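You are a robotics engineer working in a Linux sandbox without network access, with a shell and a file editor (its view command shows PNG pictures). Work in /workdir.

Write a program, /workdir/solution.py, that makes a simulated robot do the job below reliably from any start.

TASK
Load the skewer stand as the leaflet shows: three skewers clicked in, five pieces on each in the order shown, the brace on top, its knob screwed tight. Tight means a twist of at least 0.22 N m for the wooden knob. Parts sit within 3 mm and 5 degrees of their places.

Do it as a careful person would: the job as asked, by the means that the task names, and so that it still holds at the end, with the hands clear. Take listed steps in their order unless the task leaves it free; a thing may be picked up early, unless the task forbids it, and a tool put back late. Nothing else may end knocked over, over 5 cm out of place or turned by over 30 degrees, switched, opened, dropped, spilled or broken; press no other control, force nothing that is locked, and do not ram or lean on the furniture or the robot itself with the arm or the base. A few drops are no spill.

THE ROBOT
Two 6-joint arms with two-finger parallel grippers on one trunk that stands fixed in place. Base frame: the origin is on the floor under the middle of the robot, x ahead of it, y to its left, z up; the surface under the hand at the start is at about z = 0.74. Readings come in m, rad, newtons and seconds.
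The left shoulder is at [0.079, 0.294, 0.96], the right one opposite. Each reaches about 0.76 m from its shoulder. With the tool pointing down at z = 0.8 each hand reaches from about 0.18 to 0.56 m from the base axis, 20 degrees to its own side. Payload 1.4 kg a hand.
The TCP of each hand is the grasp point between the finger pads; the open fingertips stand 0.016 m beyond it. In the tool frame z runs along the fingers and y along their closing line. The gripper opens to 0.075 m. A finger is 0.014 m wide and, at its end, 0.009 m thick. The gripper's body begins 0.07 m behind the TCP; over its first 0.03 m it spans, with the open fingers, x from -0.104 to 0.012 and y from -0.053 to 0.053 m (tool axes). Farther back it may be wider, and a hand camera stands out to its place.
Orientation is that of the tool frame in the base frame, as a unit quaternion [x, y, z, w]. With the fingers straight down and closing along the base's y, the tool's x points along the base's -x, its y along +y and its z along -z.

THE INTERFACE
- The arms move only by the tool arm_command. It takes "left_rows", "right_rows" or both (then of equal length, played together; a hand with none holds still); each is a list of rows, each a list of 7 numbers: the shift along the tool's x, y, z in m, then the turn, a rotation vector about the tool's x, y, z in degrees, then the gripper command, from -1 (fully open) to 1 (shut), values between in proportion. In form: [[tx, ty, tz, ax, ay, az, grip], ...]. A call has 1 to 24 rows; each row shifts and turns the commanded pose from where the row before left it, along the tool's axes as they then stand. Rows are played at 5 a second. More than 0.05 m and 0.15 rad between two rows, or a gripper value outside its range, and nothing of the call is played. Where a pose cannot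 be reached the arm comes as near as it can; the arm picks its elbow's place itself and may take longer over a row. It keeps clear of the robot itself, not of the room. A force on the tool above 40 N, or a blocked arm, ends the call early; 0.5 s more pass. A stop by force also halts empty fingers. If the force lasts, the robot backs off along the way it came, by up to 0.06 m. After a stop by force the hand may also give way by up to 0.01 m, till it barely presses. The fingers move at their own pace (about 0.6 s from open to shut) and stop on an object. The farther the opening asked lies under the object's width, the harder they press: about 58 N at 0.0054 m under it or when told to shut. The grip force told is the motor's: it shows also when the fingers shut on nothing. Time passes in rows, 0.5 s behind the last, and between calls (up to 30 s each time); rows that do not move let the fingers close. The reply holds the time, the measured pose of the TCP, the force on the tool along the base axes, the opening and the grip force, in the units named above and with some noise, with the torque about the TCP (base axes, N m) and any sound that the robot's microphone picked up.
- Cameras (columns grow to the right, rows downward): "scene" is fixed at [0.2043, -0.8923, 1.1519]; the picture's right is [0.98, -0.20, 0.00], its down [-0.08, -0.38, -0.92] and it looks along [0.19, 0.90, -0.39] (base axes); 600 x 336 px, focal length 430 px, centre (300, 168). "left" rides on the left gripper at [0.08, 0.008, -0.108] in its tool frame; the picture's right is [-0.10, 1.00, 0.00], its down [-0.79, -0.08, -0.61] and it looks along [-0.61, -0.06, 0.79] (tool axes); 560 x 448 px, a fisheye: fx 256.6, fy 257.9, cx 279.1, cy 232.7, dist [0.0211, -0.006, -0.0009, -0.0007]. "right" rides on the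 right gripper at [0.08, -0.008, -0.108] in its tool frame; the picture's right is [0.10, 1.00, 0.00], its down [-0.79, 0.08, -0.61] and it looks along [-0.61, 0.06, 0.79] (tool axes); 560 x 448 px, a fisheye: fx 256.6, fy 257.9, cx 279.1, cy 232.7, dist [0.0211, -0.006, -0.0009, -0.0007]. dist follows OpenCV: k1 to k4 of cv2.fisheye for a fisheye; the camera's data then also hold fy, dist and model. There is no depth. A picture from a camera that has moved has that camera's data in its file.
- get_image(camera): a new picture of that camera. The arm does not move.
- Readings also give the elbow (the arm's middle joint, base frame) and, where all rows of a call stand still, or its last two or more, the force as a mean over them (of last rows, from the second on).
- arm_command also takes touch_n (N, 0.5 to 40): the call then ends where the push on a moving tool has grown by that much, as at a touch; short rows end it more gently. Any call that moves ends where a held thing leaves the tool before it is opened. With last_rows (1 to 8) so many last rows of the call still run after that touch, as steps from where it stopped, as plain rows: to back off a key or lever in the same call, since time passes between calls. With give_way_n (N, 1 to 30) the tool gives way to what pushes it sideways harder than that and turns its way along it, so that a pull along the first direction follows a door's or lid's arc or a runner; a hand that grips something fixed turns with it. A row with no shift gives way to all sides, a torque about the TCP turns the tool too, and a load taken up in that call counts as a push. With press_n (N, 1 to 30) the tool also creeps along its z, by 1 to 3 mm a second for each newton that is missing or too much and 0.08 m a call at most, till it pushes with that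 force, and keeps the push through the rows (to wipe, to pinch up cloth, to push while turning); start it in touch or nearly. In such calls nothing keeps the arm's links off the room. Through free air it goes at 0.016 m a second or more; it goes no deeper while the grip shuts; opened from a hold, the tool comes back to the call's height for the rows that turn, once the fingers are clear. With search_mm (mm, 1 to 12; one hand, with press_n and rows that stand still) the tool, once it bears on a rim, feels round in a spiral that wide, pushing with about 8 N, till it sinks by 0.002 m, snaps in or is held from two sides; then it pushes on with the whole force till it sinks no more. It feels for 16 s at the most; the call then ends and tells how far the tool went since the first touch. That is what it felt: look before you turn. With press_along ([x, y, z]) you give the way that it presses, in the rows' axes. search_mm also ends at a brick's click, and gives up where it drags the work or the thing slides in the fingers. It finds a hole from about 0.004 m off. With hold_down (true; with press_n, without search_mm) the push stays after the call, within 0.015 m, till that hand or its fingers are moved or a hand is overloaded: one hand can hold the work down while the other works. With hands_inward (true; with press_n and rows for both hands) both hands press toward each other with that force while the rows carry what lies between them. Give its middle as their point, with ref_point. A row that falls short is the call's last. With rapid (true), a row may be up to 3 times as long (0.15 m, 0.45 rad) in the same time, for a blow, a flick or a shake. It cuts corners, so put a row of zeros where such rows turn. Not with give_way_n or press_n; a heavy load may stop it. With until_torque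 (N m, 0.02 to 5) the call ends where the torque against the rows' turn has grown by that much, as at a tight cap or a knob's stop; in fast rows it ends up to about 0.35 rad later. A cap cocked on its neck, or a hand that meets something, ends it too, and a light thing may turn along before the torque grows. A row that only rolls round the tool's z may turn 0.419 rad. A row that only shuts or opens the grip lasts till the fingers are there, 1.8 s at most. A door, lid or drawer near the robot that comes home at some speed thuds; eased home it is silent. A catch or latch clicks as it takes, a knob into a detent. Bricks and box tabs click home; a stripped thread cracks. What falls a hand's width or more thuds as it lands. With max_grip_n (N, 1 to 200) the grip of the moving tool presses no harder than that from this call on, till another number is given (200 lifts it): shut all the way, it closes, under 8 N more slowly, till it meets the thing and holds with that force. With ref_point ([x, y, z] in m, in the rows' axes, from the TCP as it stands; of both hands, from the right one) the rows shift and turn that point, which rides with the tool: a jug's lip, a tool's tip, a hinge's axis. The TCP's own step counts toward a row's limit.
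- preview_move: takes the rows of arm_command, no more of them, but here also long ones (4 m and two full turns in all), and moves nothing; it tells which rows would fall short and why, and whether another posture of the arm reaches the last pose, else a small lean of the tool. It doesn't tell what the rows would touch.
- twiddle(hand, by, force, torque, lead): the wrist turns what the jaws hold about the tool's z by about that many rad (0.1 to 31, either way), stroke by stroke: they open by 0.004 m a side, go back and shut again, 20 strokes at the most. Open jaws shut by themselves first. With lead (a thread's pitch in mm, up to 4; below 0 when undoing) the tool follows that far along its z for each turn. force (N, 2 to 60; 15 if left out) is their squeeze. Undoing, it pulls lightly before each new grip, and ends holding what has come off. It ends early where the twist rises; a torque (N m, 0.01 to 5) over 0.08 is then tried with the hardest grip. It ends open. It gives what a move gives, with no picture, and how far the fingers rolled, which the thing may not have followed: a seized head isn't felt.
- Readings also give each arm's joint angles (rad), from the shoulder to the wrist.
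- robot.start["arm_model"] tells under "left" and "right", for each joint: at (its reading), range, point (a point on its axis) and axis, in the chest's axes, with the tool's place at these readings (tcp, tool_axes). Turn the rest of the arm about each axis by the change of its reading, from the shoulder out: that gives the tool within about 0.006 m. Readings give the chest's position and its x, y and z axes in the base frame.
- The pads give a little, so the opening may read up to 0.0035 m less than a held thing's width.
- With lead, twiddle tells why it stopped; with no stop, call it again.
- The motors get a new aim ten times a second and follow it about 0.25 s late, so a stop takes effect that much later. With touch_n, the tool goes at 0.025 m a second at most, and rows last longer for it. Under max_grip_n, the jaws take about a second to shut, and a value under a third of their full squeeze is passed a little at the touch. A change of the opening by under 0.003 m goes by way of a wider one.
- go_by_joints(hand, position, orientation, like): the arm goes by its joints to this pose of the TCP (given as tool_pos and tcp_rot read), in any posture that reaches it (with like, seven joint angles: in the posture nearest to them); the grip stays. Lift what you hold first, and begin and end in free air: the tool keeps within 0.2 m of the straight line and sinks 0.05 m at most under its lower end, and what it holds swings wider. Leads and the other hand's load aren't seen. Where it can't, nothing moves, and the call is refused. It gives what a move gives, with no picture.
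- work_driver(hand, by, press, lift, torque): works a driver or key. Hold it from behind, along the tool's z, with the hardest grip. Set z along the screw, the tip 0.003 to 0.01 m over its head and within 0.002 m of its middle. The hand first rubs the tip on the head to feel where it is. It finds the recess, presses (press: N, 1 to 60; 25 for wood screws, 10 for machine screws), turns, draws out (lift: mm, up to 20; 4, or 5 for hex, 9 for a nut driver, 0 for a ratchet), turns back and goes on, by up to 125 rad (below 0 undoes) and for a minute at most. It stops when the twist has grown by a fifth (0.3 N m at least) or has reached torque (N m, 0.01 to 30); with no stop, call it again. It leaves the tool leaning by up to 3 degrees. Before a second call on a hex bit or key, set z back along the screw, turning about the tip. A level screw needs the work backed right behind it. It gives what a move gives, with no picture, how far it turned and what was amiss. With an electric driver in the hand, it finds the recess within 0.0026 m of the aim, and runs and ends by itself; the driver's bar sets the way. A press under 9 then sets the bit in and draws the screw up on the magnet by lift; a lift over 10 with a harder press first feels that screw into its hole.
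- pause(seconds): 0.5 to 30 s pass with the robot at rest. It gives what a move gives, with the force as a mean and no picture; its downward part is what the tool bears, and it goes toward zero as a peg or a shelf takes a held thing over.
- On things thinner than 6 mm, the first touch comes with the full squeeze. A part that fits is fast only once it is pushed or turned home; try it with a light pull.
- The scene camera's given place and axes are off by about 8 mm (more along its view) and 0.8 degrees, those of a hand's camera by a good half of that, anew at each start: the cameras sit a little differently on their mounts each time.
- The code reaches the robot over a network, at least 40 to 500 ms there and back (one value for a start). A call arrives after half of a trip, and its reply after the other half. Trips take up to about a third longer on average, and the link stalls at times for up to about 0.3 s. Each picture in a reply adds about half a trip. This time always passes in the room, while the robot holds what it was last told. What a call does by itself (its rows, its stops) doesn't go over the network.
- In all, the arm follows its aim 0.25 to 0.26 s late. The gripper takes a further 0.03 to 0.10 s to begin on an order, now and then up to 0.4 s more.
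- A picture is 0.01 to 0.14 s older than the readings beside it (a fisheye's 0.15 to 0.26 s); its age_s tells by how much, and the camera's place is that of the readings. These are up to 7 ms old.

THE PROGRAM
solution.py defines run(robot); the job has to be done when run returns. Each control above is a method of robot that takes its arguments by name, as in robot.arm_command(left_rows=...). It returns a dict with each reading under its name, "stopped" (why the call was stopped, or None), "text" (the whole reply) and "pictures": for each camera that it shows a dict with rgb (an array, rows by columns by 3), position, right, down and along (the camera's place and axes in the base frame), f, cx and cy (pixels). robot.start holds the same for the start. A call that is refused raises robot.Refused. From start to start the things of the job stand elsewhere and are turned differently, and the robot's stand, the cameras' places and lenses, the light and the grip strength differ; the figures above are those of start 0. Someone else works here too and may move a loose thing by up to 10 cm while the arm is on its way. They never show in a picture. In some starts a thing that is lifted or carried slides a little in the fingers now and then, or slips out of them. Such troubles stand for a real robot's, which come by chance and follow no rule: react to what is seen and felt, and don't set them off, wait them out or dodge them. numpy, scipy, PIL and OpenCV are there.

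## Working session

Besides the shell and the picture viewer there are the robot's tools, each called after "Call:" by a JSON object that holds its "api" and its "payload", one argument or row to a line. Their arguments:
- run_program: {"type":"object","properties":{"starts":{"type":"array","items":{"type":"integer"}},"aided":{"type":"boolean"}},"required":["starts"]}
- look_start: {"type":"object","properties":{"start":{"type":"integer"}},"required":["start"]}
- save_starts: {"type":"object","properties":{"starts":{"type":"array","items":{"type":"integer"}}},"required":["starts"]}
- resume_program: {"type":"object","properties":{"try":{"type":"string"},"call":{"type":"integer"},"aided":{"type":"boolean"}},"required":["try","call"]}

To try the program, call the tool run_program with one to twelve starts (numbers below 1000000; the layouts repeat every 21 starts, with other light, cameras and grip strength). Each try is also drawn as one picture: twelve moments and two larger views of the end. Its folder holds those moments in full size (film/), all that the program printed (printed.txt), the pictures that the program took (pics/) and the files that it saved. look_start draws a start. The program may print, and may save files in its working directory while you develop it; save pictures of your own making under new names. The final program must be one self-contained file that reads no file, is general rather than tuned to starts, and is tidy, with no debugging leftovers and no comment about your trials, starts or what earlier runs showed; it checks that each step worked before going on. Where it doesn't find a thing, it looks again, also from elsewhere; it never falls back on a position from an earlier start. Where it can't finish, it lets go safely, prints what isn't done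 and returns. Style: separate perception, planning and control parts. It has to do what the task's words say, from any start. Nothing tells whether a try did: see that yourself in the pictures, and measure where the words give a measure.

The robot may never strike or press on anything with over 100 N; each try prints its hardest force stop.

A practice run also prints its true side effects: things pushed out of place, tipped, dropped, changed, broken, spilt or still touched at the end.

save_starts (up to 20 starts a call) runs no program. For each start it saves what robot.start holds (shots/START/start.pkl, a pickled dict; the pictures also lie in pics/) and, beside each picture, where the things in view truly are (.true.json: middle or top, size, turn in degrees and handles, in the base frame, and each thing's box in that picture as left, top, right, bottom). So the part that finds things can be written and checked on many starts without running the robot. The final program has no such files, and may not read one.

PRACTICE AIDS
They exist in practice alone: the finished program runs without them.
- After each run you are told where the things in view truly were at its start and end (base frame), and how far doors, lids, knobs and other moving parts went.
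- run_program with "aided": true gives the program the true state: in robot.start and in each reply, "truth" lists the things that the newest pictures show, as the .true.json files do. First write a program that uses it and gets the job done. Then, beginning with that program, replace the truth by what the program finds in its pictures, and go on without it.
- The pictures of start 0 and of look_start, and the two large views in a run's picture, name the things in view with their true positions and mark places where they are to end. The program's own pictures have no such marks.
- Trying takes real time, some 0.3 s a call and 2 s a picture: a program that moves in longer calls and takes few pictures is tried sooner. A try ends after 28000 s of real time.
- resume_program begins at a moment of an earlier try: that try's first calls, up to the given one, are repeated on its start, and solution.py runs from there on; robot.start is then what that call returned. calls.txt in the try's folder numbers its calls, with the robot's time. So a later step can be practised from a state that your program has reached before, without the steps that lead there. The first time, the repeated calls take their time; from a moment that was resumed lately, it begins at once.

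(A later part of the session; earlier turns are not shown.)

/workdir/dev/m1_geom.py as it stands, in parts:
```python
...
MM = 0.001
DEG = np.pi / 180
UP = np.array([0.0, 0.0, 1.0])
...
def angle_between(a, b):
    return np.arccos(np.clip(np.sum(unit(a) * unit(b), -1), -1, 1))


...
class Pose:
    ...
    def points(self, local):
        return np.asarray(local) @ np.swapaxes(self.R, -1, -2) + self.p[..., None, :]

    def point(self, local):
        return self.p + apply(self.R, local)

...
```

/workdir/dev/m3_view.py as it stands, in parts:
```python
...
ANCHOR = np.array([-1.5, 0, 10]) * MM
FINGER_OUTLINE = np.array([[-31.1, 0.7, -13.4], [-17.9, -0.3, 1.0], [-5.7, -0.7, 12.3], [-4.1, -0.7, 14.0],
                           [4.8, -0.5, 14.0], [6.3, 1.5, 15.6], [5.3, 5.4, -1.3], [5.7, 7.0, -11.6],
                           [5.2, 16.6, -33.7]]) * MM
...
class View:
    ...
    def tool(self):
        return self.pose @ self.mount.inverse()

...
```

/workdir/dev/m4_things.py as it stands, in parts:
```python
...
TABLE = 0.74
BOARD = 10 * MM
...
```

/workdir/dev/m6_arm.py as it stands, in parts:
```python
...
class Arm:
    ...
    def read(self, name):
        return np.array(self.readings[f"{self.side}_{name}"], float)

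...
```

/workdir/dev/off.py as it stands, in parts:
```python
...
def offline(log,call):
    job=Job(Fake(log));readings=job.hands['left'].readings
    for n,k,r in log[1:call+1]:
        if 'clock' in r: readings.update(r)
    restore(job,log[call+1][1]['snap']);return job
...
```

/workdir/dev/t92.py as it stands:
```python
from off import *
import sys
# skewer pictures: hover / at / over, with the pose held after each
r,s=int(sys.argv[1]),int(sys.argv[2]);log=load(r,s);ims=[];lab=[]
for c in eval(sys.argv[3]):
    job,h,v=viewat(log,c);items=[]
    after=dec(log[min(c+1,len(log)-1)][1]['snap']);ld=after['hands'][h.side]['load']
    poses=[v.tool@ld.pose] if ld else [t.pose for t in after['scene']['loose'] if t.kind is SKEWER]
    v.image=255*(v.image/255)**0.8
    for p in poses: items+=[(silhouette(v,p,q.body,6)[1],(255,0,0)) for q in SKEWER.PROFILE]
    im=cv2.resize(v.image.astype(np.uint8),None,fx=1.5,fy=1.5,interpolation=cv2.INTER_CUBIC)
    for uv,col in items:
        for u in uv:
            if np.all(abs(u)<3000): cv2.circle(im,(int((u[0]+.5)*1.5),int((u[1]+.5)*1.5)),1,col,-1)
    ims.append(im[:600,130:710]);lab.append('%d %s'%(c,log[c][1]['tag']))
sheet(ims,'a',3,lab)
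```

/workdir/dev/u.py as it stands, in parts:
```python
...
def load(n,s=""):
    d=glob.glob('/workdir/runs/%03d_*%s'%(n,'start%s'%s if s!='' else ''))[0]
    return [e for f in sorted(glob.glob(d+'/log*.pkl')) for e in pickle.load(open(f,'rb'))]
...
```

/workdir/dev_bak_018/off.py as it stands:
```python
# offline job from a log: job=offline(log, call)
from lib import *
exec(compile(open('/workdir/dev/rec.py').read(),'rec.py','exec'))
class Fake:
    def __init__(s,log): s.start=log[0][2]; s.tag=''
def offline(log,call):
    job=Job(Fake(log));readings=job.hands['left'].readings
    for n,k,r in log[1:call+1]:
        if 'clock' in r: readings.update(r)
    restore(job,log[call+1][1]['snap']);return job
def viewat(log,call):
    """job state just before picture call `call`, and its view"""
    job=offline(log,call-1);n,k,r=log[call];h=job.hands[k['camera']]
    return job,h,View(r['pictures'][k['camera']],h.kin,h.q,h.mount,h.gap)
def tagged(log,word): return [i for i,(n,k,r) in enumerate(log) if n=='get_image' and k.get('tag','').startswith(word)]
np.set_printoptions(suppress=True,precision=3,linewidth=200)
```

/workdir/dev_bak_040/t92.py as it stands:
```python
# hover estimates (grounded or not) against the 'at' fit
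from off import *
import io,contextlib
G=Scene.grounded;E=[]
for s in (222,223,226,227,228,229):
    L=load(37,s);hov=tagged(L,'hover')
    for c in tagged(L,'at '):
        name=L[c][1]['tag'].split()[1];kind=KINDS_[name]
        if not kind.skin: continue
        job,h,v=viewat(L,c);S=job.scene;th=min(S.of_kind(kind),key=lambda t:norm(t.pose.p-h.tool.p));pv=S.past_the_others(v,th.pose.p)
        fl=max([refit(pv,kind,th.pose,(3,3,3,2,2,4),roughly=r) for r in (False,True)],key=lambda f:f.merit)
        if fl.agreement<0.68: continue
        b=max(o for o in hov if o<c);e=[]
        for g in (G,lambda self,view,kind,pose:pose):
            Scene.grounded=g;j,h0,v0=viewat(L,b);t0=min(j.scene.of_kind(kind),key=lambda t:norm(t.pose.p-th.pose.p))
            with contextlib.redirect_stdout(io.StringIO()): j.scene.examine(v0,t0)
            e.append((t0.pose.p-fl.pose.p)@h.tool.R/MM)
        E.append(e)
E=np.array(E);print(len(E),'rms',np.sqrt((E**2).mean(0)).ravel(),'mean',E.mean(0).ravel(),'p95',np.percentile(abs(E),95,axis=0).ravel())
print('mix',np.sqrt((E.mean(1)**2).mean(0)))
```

Call:
{"api": "run_program", "payload": {
  "starts": [2,3,5,14]
}}

```text
start 2: the program ran to its end; ended at 815 s after 452 calls; force stops 0; side effects: none; picture: runs/046_start2/film.png
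truly, at the start (base frame, m): skewer stand middle [0.465, -0.07, 0.831], turned -90.0 degrees; three-armed brace middle [0.414, -0.33, 0.773], turned -90.0 degrees; red onion piece middle [0.539, 0.168, 0.759], turned 172.0 degrees; red onion piece middle [0.675, 0.209, 0.749], turned -91.0 degrees; red onion piece middle [0.354, 0.199, 0.759], turned -78.0 degrees; pork cube middle [0.496, 0.32, 0.759], turned -80.0 degrees; pork cube middle [0.629, -0.029, 0.753], turned -73.0 degrees; pork cube middle [0.302, 0.321, 0.753], turned -137.0 degrees; pickle chunk middle [0.514, 0.365, 0.749], turned -169.0 degrees; pickle chunk middle [0.627, 0.084, 0.755], turned 114.0 degrees; pickle chunk middle [0.444, 0.234, 0.759], turned 174.0 degrees; smoked sausage chunk middle [0.563, 0.075, 0.751], turned 170.0 degrees; smoked sausage chunk middle [0.653, 0.347, 0.751], turned -121.0 degrees; smoked sausage chunk middle [0.515, 0.222, 0.761], turned -173.0 degrees; pineapple chunk middle [0.296, 0.266, 0.75], turned -153.0 degrees; pineapple chunk middle [0.325, 0.029, 0.75], turned -27.0 degrees
truly, at the end (base frame, m): skewer stand middle [0.465, -0.07, 0.831], turned -90.0 degrees; three-armed brace middle [0.414, -0.33, 0.773], turned -90.0 degrees; red onion piece middle [0.556, 0.181, 0.759], turned 174.0 degrees; red onion piece middle [0.675, 0.209, 0.749], turned -91.0 degrees; red onion piece middle [0.368, 0.208, 0.759], turned -73.0 degrees; pork cube middle [0.498, 0.33, 0.758], turned -85.0 degrees; pork cube middle [0.629, -0.029, 0.753], turned -73.0 degrees; pork cube middle [0.302, 0.321, 0.753], turned -137.0 degrees; pickle chunk middle [0.514, 0.365, 0.749], turned -169.0 degrees; pickle chunk middle [0.629, 0.092, 0.749], turned 105.0 degrees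; pickle chunk middle [0.458, 0.243, 0.759], turned 176.0 degrees; smoked sausage chunk middle [0.563, 0.075, 0.751], turned 170.0 degrees; smoked sausage chunk middle [0.653, 0.347, 0.751], turned -121.0 degrees; smoked sausage chunk middle [0.53, 0.234, 0.761], turned -171.0 degrees; pineapple chunk middle [0.296, 0.266, 0.75], turned -153.0 degrees; pineapple chunk middle [0.325, 0.029, 0.75], turned -27.0 degrees
 score 0.94 4
search 398 10 {'skewer': 1, 'onion': 3, 'pork': 3, 'pickle': 3, 'sausage': 3, 'pineapple': 3, 'brace': 1, 'knob': 1}
[398 694s] skewer right [ 525.5  -179.28  750.1 ] to [333.44  73.44 760.32] cost 9.08 tilt 23 hold 64
      ways ['3.40 12']
    recentre [10.76  5.36 -0.6 ] clarity 3.40
      ways ['3.44 -1']
    recentre [-0.92 -0.38  0.05] clarity 3.44
    short [2.62 0.02 7.18] [-3.4 -2.4  4.4]
    gap 4.1 held [ 1.95 -0.61  8.1 ]
    in hand [ 4.83  0.74 -1.41] [0.04 0.24 0.03] agree 0.71
    set down [ 0.1  -0.    2.57]
[417 744s] skewer left [333.38  73.38 760.25] to [ 501.56 -135.78  770.5 ] cost 6.56 tilt 29 hold 64
      ways ['2.11 -4']
    recentre [ 0.11 -5.72  0.21] clarity 2.11
      ways ['2.76 0']
    recentre [ 0.02  0.02 -0.  ] clarity 2.76
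    short [-1.57 -3.13  6.85] [0.7 2.6 6.6]
    gap 4.4 held [-0.12  1.48  7.06]
    in hand [-4.41  2.51  7.69] [ 2.06 -2.41  0.06] agree 0.74
    stand [-0.18  0.12  2.75] [0.02 0.25 0.65] agree 0.66
    miss [  2.57 -14.1 ] height 40.2 lean 2.4
      aim [ 0.15 -2.51] twist 0.0 height 7.1
      aim [1.1  0.42] twist 0.0 height 8.2
    in hand [-5.39  2.06 10.37] [1.54 0.52 0.11] agree 0.76
    stand [-0.1  -1.08  4.45] [-0.24  0.42  0.68] agree 0.70
    miss [-2.83  0.61] height 6.0 lean 3.5
      aim [ 0.94 -0.69] twist 0.0 height 12.3
    in hand [-4.17  2.17  4.93] [1.72 0.6  0.06] agree 0.72
    stand [1.52 0.43 3.51] [-0.26  0.41  0.88] agree 0.72
    miss [ 9.73 -0.08] height 15.0 lean 3.7
      aim [3.21 0.59] twist 0.0 height 3.2
      aim [0.94 0.43] twist 0.0 height 4.8
    in hand [-5.18  1.16  8.91] [0.87 0.85 0.07] agree 0.75
    stand [-0.03 -1.39  4.68] [-0.23  0.29  0.63] agree 0.71
    miss [-6.34  0.42] height 2.8 lean 4.1
      aim [ 3.1  -1.39] twist 0.0 height 10.9
      aim [ 2.67 -0.62] twist 0.0 height 11.6
      aim [-0.41  1.11] twist 0.0 height 13.9
    in hand [-5.25  0.9  10.25] [0.87 0.68 0.09] agree 0.76
    stand [0.91 0.13 4.04] [-0.13  0.26  0.73] agree 0.66
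    miss [-0.62  2.92] height 14.0 lean 1.8
      aim [-0.62  2.92] twist 0.0 height 14.0
      aim [ 0.25 -1.96] twist 0.0 height 11.9
      aim [0.42 0.86] twist 0.0 height 12.7
      aim [-0.18 -0.22] twist 0.0 height 12.5
    dipped -2.1 off [ 1.03 -0.  ] F [0.5 0.6 1.1]
    > 448 heard: snap
    lowered 13.7 of 28.0 off [ 3.5 -1.4] F [-0.8 -0.2  2.1] gap 4.4
    stand [ 0.24 -1.86  4.38] [-0.4   0.27  0.58] agree 0.67
    shows [ 0.47 -0.07  0.01] [0.09 0.98 0.31] agree 0.77
DONE with skewers

start 3: the program ran to its end; ended at 389 s after 211 calls; force stops 0; side effects: none; picture: runs/046_start3/film.png
truly, at the start (base frame, m): skewer stand middle [0.367, -0.116, 0.831], turned -92.0 degrees; three-armed brace middle [0.3, -0.397, 0.773], turned -86.0 degrees; red onion piece middle [0.444, 0.145, 0.759], turned 35.0 degrees; red onion piece middle [0.474, 0.288, 0.749], turned -108.0 degrees; red onion piece middle [0.391, 0.287, 0.749], turned -77.0 degrees; pork cube middle [0.267, 0.205, 0.763], turned -73.0 degrees; pork cube middle [0.511, -0.198, 0.753], turned 149.0 degrees; pork cube middle [0.382, 0.084, 0.763], turned -87.0 degrees; pickle chunk middle [0.555, 0.218, 0.754], turned 98.0 degrees; pickle chunk middle [0.541, 0.293, 0.749], turned 163.0 degrees; pickle chunk middle [0.41, 0.034, 0.755], turned 8.0 degrees; smoked sausage chunk middle [0.192, 0.158, 0.751], turned 0.0 degrees; smoked sausage chunk middle [0.331, 0.246, 0.761], turned 95.0 degrees; smoked sausage chunk middle [0.528, -0.092, 0.751], turned 50.0 degrees; pineapple chunk middle [0.383, 0.205, 0.76], turned -10.0 degrees; pineapple chunk middle [0.48, 0.211, 0.76], turned 45.0 degrees
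truly, at the end (base frame, m): skewer stand middle [0.367, -0.116, 0.831], turned -92.0 degrees; three-armed brace middle [0.302, -0.39, 0.773], turned -86.0 degrees; red onion piece middle [0.444, 0.145, 0.759], turned 35.0 degrees; red onion piece middle [0.474, 0.288, 0.749], turned -108.0 degrees; red onion piece middle [0.391, 0.287, 0.749], turned -77.0 degrees; pork cube middle [0.267, 0.205, 0.763], turned -73.0 degrees; pork cube middle [0.511, -0.198, 0.753], turned 149.0 degrees; pork cube middle [0.382, 0.084, 0.763], turned -87.0 degrees; pickle chunk middle [0.555, 0.218, 0.754], turned 98.0 degrees; pickle chunk middle [0.541, 0.293, 0.749], turned 163.0 degrees; pickle chunk middle [0.41, 0.033, 0.755], turned 8.0 degrees; smoked sausage chunk middle [0.192, 0.158, 0.751], turned 0.0 degrees; smoked sausage chunk middle [0.331, 0.246, 0.761], turned 95.0 degrees; smoked sausage chunk middle [0.528, -0.092, 0.751], turned 50.0 degrees; pineapple chunk middle [0.383, 0.205, 0.76], turned -10.0 degrees; pineapple chunk middle [0.48, 0.211, 0.76], turned 45.0 degrees
06] agree 0.87
    stand [0.33 4.48 2.89] [ 0.02 -0.02  0.5 ] agree 0.69
    miss [-7.12 -3.22] height 12.3 lean 5.8
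      aim [-1.88  0.29] twist 0.0 height 6.3
      aim [ 1.74 -0.53] twist 0.0 height 6.3
      aim [0.38 0.21] twist 0.0 height 5.7
    in hand [-0.2   0.31 -0.48] [0.23 3.33 0.03] agree 0.73
    stand [1.01 4.31 3.  ] [ 0.13 -0.19  0.25] agree 0.69
    miss [0.89 0.51] height 6.0 lean 0.0
      aim [0.89 0.51] twist 0.0 height 6.0
      aim [1.16 0.22] twist 0.0 height 5.9
      aim [-3.7  -1.27] twist 0.0 height 7.3
      aim [ 0.82 -0.49] twist 0.0 height 5.9
      aim [-0.47  0.08] twist 0.0 height 5.5
    dipped 5.3 off [-0.44  2.42] F [ 0.  -0.2  0.6]
    > 172 heard: snap
    lowered 14.2 of 28.0 off [0.57 6.28] F [-1.8 -5.8  9.2] gap 4.1
    > 173 right hand out of reach, approached as far as the arm can: row 1 (row 1: the arm can't take that pose from thi
    stand [ 2.61  2.5  -1.7 ] [ 0.12 -0.47  0.05] agree 0.61
    shows [-0.11  0.84  3.6 ] [-1.03 -0.11  0.21] agree 0.50
[175 312s] skewer right [ 424.05 -287.13  754.83] to [ 366.13 -364.56  760.32] cost 6.97 tilt 18 hold 77
      ways ['3.55 8']
    recentre [-3.58  7.12  0.72] clarity 3.55
      ways ['3.43 0']
    recentre [1.79 0.9  0.  ] clarity 3.43
    short [ 0.92 -3.18 -1.15] [-0.3  0.  -0.6]
    gap 4.4 held [-1.09 -0.56 -0.62]
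    in hand [3.77 0.28 1.18] [-0.37  1.07 -0.04] agree 0.81
    set down [-1.46  0.62  0.69]
[190 346s] skewer right [ 367.22 -368.65  760.25] to [391.05 -68.54 770.5 ] cost 4.07 tilt 29 hold 64
      ways ['3.37 -3']
    recentre [-3.63  2.12  0.16] clarity 3.37
      ways ['2.58 -1']
    recentre [-0.25  0.96  0.05] clarity 2.58
    short [-0.3   0.69  8.3 ] [ 0.7 -5.3  7.1]
    gap 4.1 held [-0.94 -0.13  7.42]
    in hand [-3.4   0.58  3.93] [ 0.19 -0.93  0.06] agree 0.86
    stand [1.77 1.19 3.09] [ 0.27 -0.27  0.11] agree 0.72
    miss [ 6.07 -0.78] height 42.3 lean 1.1
      aim [-1.77 -2.97] twist 0.0 height 10.2
      aim [-1.15 -0.68] twist 0.0 height 11.4
    in hand [-2.91  0.39  2.62] [ 0.15 -1.07  0.02] agree 0.82
    stand [2.03 1.97 3.96] [ 0.37 -0.17  0.1 ] agree 0.75
    miss [ 0.51 -0.15] height 10.7 lean 0.8
      aim [ 0.51 -0.15] twist 0.0 height 10.7
    dipped 4.6 off [ 1.07 -0.44] F [ 0.5 -0.1  0.3]
    > 206 heard: snap
    lowered 14.5 of 28.0 off [ 4.37 -2.34] F [-2.6 -1.6  6.2] gap 4.2
    stand [2.2  3.23 1.73] [ 0.33 -0.47 -0.04] agree 0.68
    shows [0.42 0.62 1.29] [ 1.14 -0.85 -0.14] agree 0.65
DONE with skewers

start 5: the program ran to its end; ended at 380 s after 251 calls; force stops 0; side effects: none; picture: runs/046_start5/film.png
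truly, at the start (base frame, m): skewer stand middle [0.351, -0.114, 0.831], turned -91.0 degrees; three-armed brace middle [0.312, -0.355, 0.773], turned -103.0 degrees; red onion piece middle [0.316, 0.085, 0.759], turned -91.0 degrees; red onion piece middle [0.377, 0.191, 0.759], turned -176.0 degrees; red onion piece middle [0.322, 0.214, 0.759], turned 71.0 degrees; pork cube middle [0.433, 0.302, 0.753], turned 133.0 degrees; pork cube middle [0.593, 0.157, 0.753], turned -154.0 degrees; pork cube middle [0.345, 0.287, 0.753], turned -137.0 degrees; pickle chunk middle [0.606, 0.221, 0.749], turned -155.0 degrees; pickle chunk middle [0.518, -0.061, 0.749], turned -20.0 degrees; pickle chunk middle [0.284, 0.299, 0.749], turned 160.0 degrees; smoked sausage chunk middle [0.568, 0.279, 0.751], turned 171.0 degrees; smoked sausage chunk middle [0.231, 0.272, 0.756], turned -92.0 degrees; smoked sausage chunk middle [0.527, 0.031, 0.757], turned -143.0 degrees; pineapple chunk middle [0.459, 0.221, 0.76], turned -133.0 degrees; pineapple chunk middle [0.197, 0.2, 0.75], turned -43.0 degrees
truly, at the end (base frame, m): skewer stand middle [0.35, -0.114, 0.831], turned -91.0 degrees; three-armed brace middle [0.312, -0.356, 0.773], turned -100.0 degrees; red onion piece middle [0.316, 0.085, 0.759], turned -91.0 degrees; red onion piece middle [0.377, 0.191, 0.759], turned -176.0 degrees; red onion piece middle [0.322, 0.214, 0.759], turned 71.0 degrees; pork cube middle [0.433, 0.302, 0.753], turned 133.0 degrees; pork cube middle [0.593, 0.157, 0.753], turned -154.0 degrees; pork cube middle [0.345, 0.287, 0.753], turned -137.0 degrees; pickle chunk middle [0.606, 0.221, 0.749], turned -155.0 degrees; pickle chunk middle [0.518, -0.061, 0.749], turned -20.0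 degrees; pickle chunk middle [0.284, 0.299, 0.749], turned 160.0 degrees; smoked sausage chunk middle [0.568, 0.279, 0.751], turned 171.0 degrees; smoked sausage chunk middle [0.231, 0.272, 0.756], turned -92.0 degrees; smoked sausage chunk middle [0.527, 0.031, 0.757], turned -143.0 degrees; pineapple chunk middle [0.459, 0.221, 0.76], turned -133.0 degrees; pineapple chunk middle [0.197, 0.2, 0.75], turned -43.0 degrees
ed; the commanded pose now l
    lowered 13.7 of 28.0 off [1.15 5.12] F [ 1.6  0.5 -1.3] gap 4.2
    stand [2.17 4.58 3.06] [ 0.9   0.52 -1.07] agree 0.30
    shows [-6.64 -0.76  3.58] [ 2.58  0.1  -0.17] agree 0.16
Setback with the skewer: it didn't stay in its place
    follow stand [-0.03  0.11 -0.  ] [0.53, 0.33, 0.35, 0.35, 0.5, 0.53, 0.46, 0.37, 0.37, 0.36, 0.35]
    new pickle [516.12 -57.25 749.06] tilt 0 score 1.12 4
    new pineapple [455.   224.25 760.73] tilt 0 score 1.09 4
    new pickle [601.71 225.55 749.03] tilt 0 score 1.09 4
    new onion [313.36  86.6  759.96] tilt 0 score 1.08 4
    new pork [590.3  161.04 753.47] tilt 0 score 1.06 4
    new onion [318.2  215.26 759.7 ] tilt 0 score 1.05 4
    new onion [373.61 192.74 760.13] tilt 0 score 1.04 4
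    new pineapple [386.17  38.85 756.12] tilt 24 score 1.02 4
    new pork [341.62 289.97 753.19] tilt 0 score 0.98 4
    new pork [429.58 305.37 753.03] tilt 0 score 0.94 4
    new sausage [524.2   34.9  756.94] tilt 23 score 0.93 4
    new sausage [563.88 282.81 751.39] tilt 0 score 0.82 4
    new pickle [280.07 292.92 753.58] tilt 91 score 0.91 2
    new pineapple [193.02 200.48 750.81] tilt 0 score 0.86 2
    new sausage [224.5  279.38 755.23] tilt 90 score 0.83 1
    new knob [ 436.1  -490.85  767.17] tilt 0 score 0.91 4
search 232 10 {'skewer': 1, 'onion': 3, 'pork': 3, 'pickle': 3, 'sausage': 3, 'pineapple': 3, 'brace': 1, 'knob': 1}
[232 344s] skewer right [ 285.2  -112.02  773.51] to [ 285.75 -111.21  770.51] cost 0.05 tilt 10 hold 10
    ways ['0: 0.85']
    examine [ 1.84  3.17 -0.42] tilt 0 agree 0.85
    at [ 1.92  1.27 -0.42] [ 0.11 -0.17 -0.03] agree 0.88
    short [-2.43 -0.97 -0.32] [-0.6  0.1 -0.3]
    gap 4.9 held [-0.86  1.06 -1.16]
    > 240 heard: pop
    in hand [ 0.02 -0.9   1.08] [-0.88 -0.   -0.05] agree 0.91
    stand [1.68 4.2  1.55] [0.29 0.05 0.15] agree 0.80
    miss [1.52 3.9 ] height 41.9 lean 0.9
      aim [-0.06  0.02] twist 0.0 height 7.0
    in hand [-0.06 -1.09  1.28] [-1.07 -0.05 -0.07] agree 0.91
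    stand [3.66 3.79 1.95] [ 0.33 -0.01  0.02] agree 0.76
    miss [ 1.61 -0.24] height 6.5 lean 0.5
      aim [ 1.61 -0.24] twist 0.0 height 6.5
      aim [-0.04 -0.67] twist 0.0 height 6.6
    dipped 5.0 off [-0.57  0.6 ] F [ 0.4 -0.6  0.6]
    > 247 heard: snap
    lowered 14.6 of 28.0 off [0.2 0.8] F [ 1.5 -0.7 13.3] gap 4.8
    stand [3.45 3.66 2.4 ] [ 0.32 -0.19 -0.28] agree 0.78
    shows [-0.3  -0.03 -0.17] [ 0.23  0.01 -0.02] agree 0.86
DONE with skewers

start 14: the program ran to its end; ended at 455 s after 288 calls; force stops 0; side effects: none; picture: runs/046_start14/film.png
truly, at the start (base frame, m): skewer stand middle [0.427, -0.112, 0.831], turned -90.0 degrees; three-armed brace middle [0.376, -0.421, 0.773], turned -84.0 degrees; red onion piece middle [0.296, 0.292, 0.749], turned 52.0 degrees; red onion piece middle [0.637, 0.266, 0.749], turned -24.0 degrees; red onion piece middle [0.416, 0.298, 0.749], turned 90.0 degrees; pork cube middle [0.431, 0.11, 0.763], turned 3.0 degrees; pork cube middle [0.551, 0.074, 0.763], turned -158.0 degrees; pork cube middle [0.243, 0.024, 0.753], turned 5.0 degrees; pickle chunk middle [0.431, 0.226, 0.759], turned -129.0 degrees; pickle chunk middle [0.501, 0.302, 0.749], turned 96.0 degrees; pickle chunk middle [0.368, 0.233, 0.759], turned 52.0 degrees; smoked sausage chunk middle [0.615, 0.182, 0.751], turned -56.0 degrees; smoked sausage chunk middle [0.644, 0.124, 0.751], turned -99.0 degrees; smoked sausage chunk middle [0.566, -0.03, 0.751], turned 99.0 degrees; pineapple chunk middle [0.478, 0.057, 0.76], turned 92.0 degrees; pineapple chunk middle [0.351, 0.307, 0.75], turned -83.0 degrees
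truly, at the end (base frame, m): skewer stand middle [0.427, -0.112, 0.831], turned -90.0 degrees; three-armed brace middle [0.376, -0.423, 0.773], turned -81.0 degrees; red onion piece middle [0.296, 0.292, 0.749], turned 52.0 degrees; red onion piece middle [0.637, 0.266, 0.749], turned -24.0 degrees; red onion piece middle [0.416, 0.298, 0.749], turned 90.0 degrees; pork cube middle [0.426, 0.107, 0.763], turned 3.0 degrees; pork cube middle [0.546, 0.071, 0.763], turned -158.0 degrees; pork cube middle [0.243, 0.024, 0.753], turned 5.0 degrees; pickle chunk middle [0.426, 0.223, 0.759], turned -129.0 degrees; pickle chunk middle [0.501, 0.302, 0.749], turned 96.0 degrees; pickle chunk middle [0.363, 0.23, 0.759], turned 52.0 degrees; smoked sausage chunk middle [0.615, 0.182, 0.751], turned -56.0 degrees; smoked sausage chunk middle [0.644, 0.124, 0.751], turned -99.0 degrees; smoked sausage chunk middle [0.566, -0.03, 0.751], turned 99.0 degrees; pineapple chunk middle [0.473, 0.054, 0.76], turned 92.0 degrees; pineapple chunk middle [0.351, 0.307, 0.75], turned -83.0 degrees
 761.04] to [ 278.54 -161.85  750.32] cost 4.59 tilt 10 hold 77
      ways ['2.86 -5']
    recentre [ 5.19 -2.75  0.26] clarity 2.86
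      ways ['2.67 1']
    recentre [-1.39  0.33 -0.05] clarity 2.67
    short [-0.49  1.79  6.64] [ 0.2 -1.3  2.9]
    gap 4.6 held [-1.76  1.45  7.57]
    in hand [ -5.25  -0.42 -13.61] [ 0.38  0.53 -0.1 ] agree 0.23
    set down [-0.82  0.99 -2.17]
[254 395s] skewer right [ 278.5  -161.78  750.25] to [463.07 -56.76 770.51] cost 3.04 tilt 36 hold 57
      ways ['3.00 15']
    recentre [  6.52 -13.53  -0.79] clarity 3.00
Setback with the skewer: it lies otherwise than it seemed
[256 398s] skewer right [ 285.02 -175.31  749.47] to [463.07 -56.76 770.51] cost 3.92 tilt 29 hold 64
      ways ['3.34 3']
    recentre [ 1.48 -2.61 -0.16] clarity 3.34
      ways ['2.83 -2']
    recentre [-1.    1.73  0.1 ] clarity 2.83
    short [0.15 0.93 8.24] [ 1.  -3.4  7.8]
    gap 4.3 held [ 0.76 -1.42  8.02]
    in hand [-9.44  0.1  10.17] [-0.13  2.46  0.06] agree 0.66
Setback with the skewer: it sits askew in the jaws
    in hand [ 3.04  0.53 -1.08] [ 1.24 -2.02 -0.02] agree 0.43
    stand [ 3.61 -0.88  3.74] [ 0.22 -0.15 -0.13] agree 0.59
    miss [13.56  8.69] height 41.9 lean 0.5
      aim [0.43 0.35] twist 0.0 height 8.2
    in hand [ 3.29  0.25 -5.54] [ 0.53 10.22  0.01] agree 0.66
Setback with the skewer: it sits askew in the jaws
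    in hand [ 1.98 -0.4  -4.94] [-0.6   4.72  0.04] agree 0.84
    stand [2.26 2.2  3.19] [ 0.12 -0.29 -0.03] agree 0.75
    miss [11.08  1.02] height 37.1 lean 5.3
      aim [-0.01 -2.37] twist 0.0 height 5.5
      aim [-0.59 -0.3 ] twist 0.0 height 6.5
    in hand [ 1.29 -0.27 -2.35] [-0.3   2.99 -0.01] agree 0.75
    stand [2.39 2.92 3.47] [ 0.17 -0.28 -0.17] agree 0.71
    miss [-3.41  0.9 ] height 5.7 lean 1.8
      aim [-3.41  0.9 ] twist 0.0 height 5.7
      aim [-0.49 -0.67] twist 0.0 height 2.7
      aim [0.38 1.7 ] twist 0.0 height 4.9
      aim [0.43 0.22] twist 0.0 height 4.8
    in hand [ 1.82 -0.34 -3.83] [-0.36  3.96  0.01] agree 0.69
    stand [2.39 2.95 2.72] [ 0.19 -0.29 -0.15] agree 0.71
    miss [ 2.22 -0.12] height 5.7 lean 0.3
      aim [ 2.22 -0.12] twist 0.0 height 5.7
      aim [-0.26  0.4 ] twist 0.0 height 7.5
    dipped 3.6 off [ 1.5 -0.2] F [ 0.3 -1.4  0.3]
    > 284 heard: snap
    lowered 14.2 of 28.0 off [ 4.24 -1.71] F [-4.  -0.2  5.5] gap 4.3
    stand [ 8.98 -5.43 -0.55] [-1.18 -0.91  0.58] agree 0.34
    shows [1.3  4.93 2.69] [1.2  1.97 0.1 ] agree 0.61
DONE with skewers
```

```bash
cd /workdir/dev; for s in 2 5; do echo == $s; grep -E "^\[|Setback|survey|search|heard|left the tool|DROP|short|set down" ../runs/046_start$s/printed.txt | cut -c1-130 | uniq | head -70; done
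```

```text
== 2
survey 24 stand [470.67 -80.26 740.  ] {'skewer': 3, 'onion': 3, 'pork': 3, 'pickle': 3, 'sausage': 3, 'pineapple': 3, 'brace': 1,
    short [ 0.06 -1.16  1.44] [-3.   1.3 -0.2]
DROP at [ 536.64 -228.61  845.23]
    > 34 heard: thud
    short [-0.34  0.38 -0.13] [-2.5 -0.7 -0.3]
DROP at [ 561.37 -258.82  874.26]
search 71 12 {'skewer': 2, 'onion': 3, 'pork': 3, 'pickle': 3, 'sausage': 3, 'pineapple': 3, 'brace': 1, 'knob': 1}
[71 125s] skewer right [ 575.36 -397.75  774.5 ] to [406.7 -78.6 770.5] cost 0.25 tilt 25 hold 25
    short [-4.47 -1.64 -1.37] [-1.8  0.8 -0.2]
    > 88 heard: snap
[91 171s] skewer right [ 575.78 -232.6   754.6 ] to [336.43  76.43 759.88] cost 5.67 tilt 5 hold 90
    short [-1.87 -0.26  0.64] [-0.5 -0.2 -0.2]
    set down [ 1.73 -2.77 -4.84]
[108 205s] skewer left [336.43  76.43 760.25] to [503.84 -25.2  770.5 ] cost 3.26 tilt 36 hold 57
    short [ 2.41 -3.16 10.71] [3.9 3.7 5.6]
Setback with the skewer: the jaws missed it
[121 229s] skewer left [335.76  72.87 760.41] to [503.84 -25.2  770.5 ] cost 3.19 tilt 36 hold 57
    short [-0.72  0.77  9.18] [2.7 3.4 4.3]
Setback with the skewer: the jaws missed it
[132 245s] skewer left [334.43  65.82 760.72] to [503.84 -25.2  770.5 ] cost 4.63 tilt 36 hold 57
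    short [-0.97  3.08  9.32] [2.4 1.9 5.5]
Setback with the skewer: the jaws missed it
[146 266s] skewer left [333.06  64.38 760.83] to [333.44  73.44 760.32] cost 6.69 tilt 3 hold 90
    short [-1.56 -1.55  2.11] [1.3 1.  3.3]
    set down [ 2.32 -0.69 -0.41]
[160 290s] skewer left [333.44  73.44 760.25] to [333.44  73.44 760.32] cost 6.69 tilt 3 hold 90
    short [-2.2  -2.77  2.3 ] [0.3 1.2 4.5]
    set down [ 2.08  0.46 -0.45]
[174 313s] skewer left [333.44  73.44 760.25] to [436.56 176.56 760.32] cost 4.57 tilt 3 hold -90
    short [1.13 1.94 3.32] [-1.4  0.8  4.6]
    set down [-1.72  0.91  5.09]
[192 353s] skewer left [436.62 176.62 760.25] to [503.84 -25.2  770.5 ] cost 3.19 tilt 36 hold 57
    short [ 1.57  1.69 11.46] [-5.5 -2.7  8.2]
    short [ 9.73  0.   11.5 ] [-3.   0.4  6. ]
Setback with the skewer: it sits askew in the jaws
Setback with the skewer: it can't be put there as it is held
    set down [ 0.55 -0.39  3.06]
[305 529s] skewer left [384.49 143.89 760.25] to [333.44  73.44 760.32] cost 6.66 tilt 3 hold 90
    short [-1.39  1.    3.19] [-1.3  0.1  3.2]
    set down [ 1.71 -0.26 -0.65]
[319 556s] skewer left [333.38  73.38 760.25] to [436.56 176.56 760.32] cost 4.57 tilt 3 hold -90
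    short [0.91 1.03 3.11] [-0.6  0.3  6.1]
    set down [-2.56  1.41  5.7 ]
[335 593s] skewer left [436.56 176.56 760.25] to [503.84 -25.2  770.5 ] cost 3.20 tilt 36 hold 57
    short [-1.22 -2.03  9.63] [-6.2 -2.2  6.2]
    short [ 1.81 -0.27  8.3 ] [-4.5 -0.9  4.4]
    > 374 heard: snap
Setback with the skewer: it isn't to be seen
search 398 10 {'skewer': 1, 'onion': 3, 'pork': 3, 'pickle': 3, 'sausage': 3, 'pineapple': 3, 'brace': 1, 'knob': 1}
[398 694s] skewer right [ 525.5  -179.28  750.1 ] to [333.44  73.44 760.32] cost 9.08 tilt 23 hold 64
    short [2.62 0.02 7.18] [-3.4 -2.4  4.4]
    set down [ 0.1  -0.    2.57]
[417 744s] skewer left [333.38  73.38 760.25] to [ 501.56 -135.78  770.5 ] cost 6.56 tilt 29 hold 64
    short [-1.57 -3.13  6.85] [0.7 2.6 6.6]
    > 448 heard: snap
== 5
survey 24 stand [ 351.17 -111.76  740.  ] {'skewer': 3, 'onion': 3, 'pork': 3, 'pickle': 3, 'sausage': 3, 'pineapple': 3, 'brace':
    short [ 1.74 -0.67  0.46] [-0.2 -0.1  0.8]
DROP at [ 449.55 -342.31  870.49]
    > 35 heard: thud
    short [-0.51  0.85  0.81] [-0.5 -0.1  0.4]
DROP at [ 414.25 -219.96  827.31]
search 73 12 {'skewer': 2, 'onion': 3, 'pork': 3, 'pickle': 3, 'sausage': 3, 'pineapple': 3, 'brace': 1, 'knob': 1}
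[73 101s] skewer right [ 462.33 -440.31  774.5 ] to [ 382.92 -166.91  770.51] cost 0.06 tilt 10 hold 10
    short [-0.98 -0.15 -4.09] [-1.6  0.5  0.9]
    > 92 heard: snap
[95 143s] skewer right [ 423.98 -222.97  750.1 ] to [ 383.54 -393.15  760.32] cost 5.91 tilt 3 hold 90
Setback with the skewer: it lies otherwise than it seemed
[97 147s] skewer right [ 439.69 -212.9   749.35] to [ 383.54 -393.15  760.32] cost 6.13 tilt 3 hold 90
    short [ 6.76 -0.49  5.53] [ 1.6 -1.1  4.1]
    set down [-2.05  1.95  3.96]
[111 169s] skewer right [ 383.5  -393.22  760.25] to [383.14 -56.06 770.51] cost 3.73 tilt 29 hold 64
    short [ 4.58  0.65 19.21] [0.6 2.5 5.3]
    short [-5.67 -3.02  2.05] [0.4 1.  2.9]
    > 147 heard: snap
Setback with the skewer: it isn't to be seen
search 182 12 {'skewer': 1, 'onion': 3, 'pork': 3, 'pickle': 3, 'sausage': 3, 'pineapple': 3, 'brace': 1, 'knob': 1}
[182 260s] skewer right [ 452.23 -342.82  760.1 ] to [ 285.75 -111.45  770.51] cost 4.44 tilt 29 hold 64
    short [3.11 0.74 9.83] [-5.4 -2.   7.5]
    > 207 heard: snap
Setback with the skewer: it didn't stay in its place
search 232 10 {'skewer': 1, 'onion': 3, 'pork': 3, 'pickle': 3, 'sausage': 3, 'pineapple': 3, 'brace': 1, 'knob': 1}
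[232 344s] skewer right [ 285.2  -112.02  773.51] to [ 285.75 -111.21  770.51] cost 0.05 tilt 10 hold 10
    short [-2.43 -0.97 -0.32] [-0.6  0.1 -0.3]
    > 240 heard: pop
    > 247 heard: snap
```

```bash
cd /workdir/dev; sed -n '/^\[108/,/^\[146/p' ../runs/046_start2/printed.txt | grep -v ways | cut -c1-150; cat > _a.py <<'EOF'
from off import *
log=load(46,2)
print([(c,log[c][1]['tag']) for c in range(106,147) if log[c][0]=='get_image'])
for c in range(108,122):
    n,k,r=log[c]
    if n=='arm_command':
        job=offline(log,c);h=job.hands['left'];print(c,h.tool.point(ANCHOR)/MM,'tip low %.1f'%((h.tool.points(FINGER_OUTLINE)[:,2].min()-TABLE-BOARD)/MM),'gap %.1f'%(h.gap/MM),h.read('contact_force'),'tilt %.0f'%(angle_between(h.tool.axis,-UP)/DEG),h.tool.R[2])
EOF
python3 _a.py; python3 t92.py 46 2 "[c for c in range(108,147) if log[c][0]=='get_image'][:6]"
```

```text
[108 205s] skewer left [336.43  76.43 760.25] to [503.84 -25.2  770.5 ] cost 3.26 tilt 36 hold 57
    recentre [-0.67 -3.56  0.16] clarity 1.46
    recentre [ 0.86 -6.39  0.21] clarity 2.29
    short [ 2.41 -3.16 10.71] [3.9 3.7 5.6]
    > 118 stopped in row 3 (left hand): the force on the tool changed by as much as was asked; the commanded pose now li
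    gap 1.0 held [-0.72  1.51 10.9 ]
Setback with the skewer: the jaws missed it
[121 229s] skewer left [335.76  72.87 760.41] to [503.84 -25.2  770.5 ] cost 3.19 tilt 36 hold 57
    recentre [-1.33 -7.05  0.31] clarity 2.43
    recentre [ 0.02 -1.42  0.05] clarity 2.32
    short [-0.72  0.77  9.18] [2.7 3.4 4.3]
    gap 0.6 held [-0.02  0.92  9.07]
Setback with the skewer: the jaws missed it
[132 245s] skewer left [334.43  65.82 760.72] to [503.84 -25.2  770.5 ] cost 4.63 tilt 36 hold 57
    recentre [-1.37 -1.44  0.1 ] clarity 1.97
    recentre [-2.86  1.35  0.05] clarity 2.37
    short [-0.97  3.08  9.32] [2.4 1.9 5.5]
    gap 1.3 held [0.83 2.64 9.22]
Setback with the skewer: the jaws missed it
[146 266s] skewer left [333.06  64.38 760.83] to [333.44  73.44 760.32] cost 6.69 tilt 3 hold 90
[(111, 'hover skewer'), (115, 'at skewer'), (123, 'hover skewer'), (127, 'at skewer'), (134, 'hover skewer'), (138, 'at skewer')]
108 [283.17  359.459 979.821] tip low 224.2 gap 75.0 [-0.1  0.1  0.1] tilt 0 [ 0.002  0.001 -1.   ]
109 [283.231 359.225 979.821] tip low 224.2 gap 75.0 [ 0.3 -0.9 -0.4] tilt 0 [ 0.002  0.001 -1.   ]
110 [378.286 117.018 798.531] tip low 43.8 gap 19.5 [-2.  -0.4  0.4] tilt 36 [ 0.581 -0.002 -0.814]
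112 [362.352 102.981 774.361] tip low 19.6 gap 19.5 [-0.2  0.   1.1] tilt 36 [ 0.585  0.    -0.811]
113 [365.358 102.408 772.069] tip low 17.3 gap 19.5 [-0.1 -1.  -0.5] tilt 35 [ 0.577 -0.008 -0.817]
114 [360.05   96.03  763.814] tip low 9.1 gap 19.6 [3.9 3.7 5.6] tilt 35 [ 0.572 -0.009 -0.82 ]
116 [363.167  93.415 764.098] tip low 9.3 gap 19.6 [0.9 1.4 1.2] tilt 35 [ 0.575 -0.025 -0.818]
117 [362.34   92.164 764.939] tip low 10.2 gap 19.5 [-0.3  0.1 -0.7] tilt 36 [ 0.583 -0.029 -0.812]
118 [361.329  91.551 765.765] tip low 11.0 gap 19.5 [ 0.3 -0.1 -0.1] tilt 36 [ 0.59  -0.028 -0.807]
119 [360.964  90.954 766.245] tip low 11.5 gap 1.0 [-0.9 -0.8  0.3] tilt 36 [ 0.59  -0.028 -0.807]
120 [363.053  91.111 765.911] tip low 11.2 gap 19.5 [ 0.  -1.1  0.3] tilt 36 [ 0.586 -0.034 -0.809]
121 [382.407 112.228 802.574] tip low 47.8 gap 19.5 [-0.6 -0.5 -0.8] tilt 36 [ 0.585 -0.039 -0.81 ]
```

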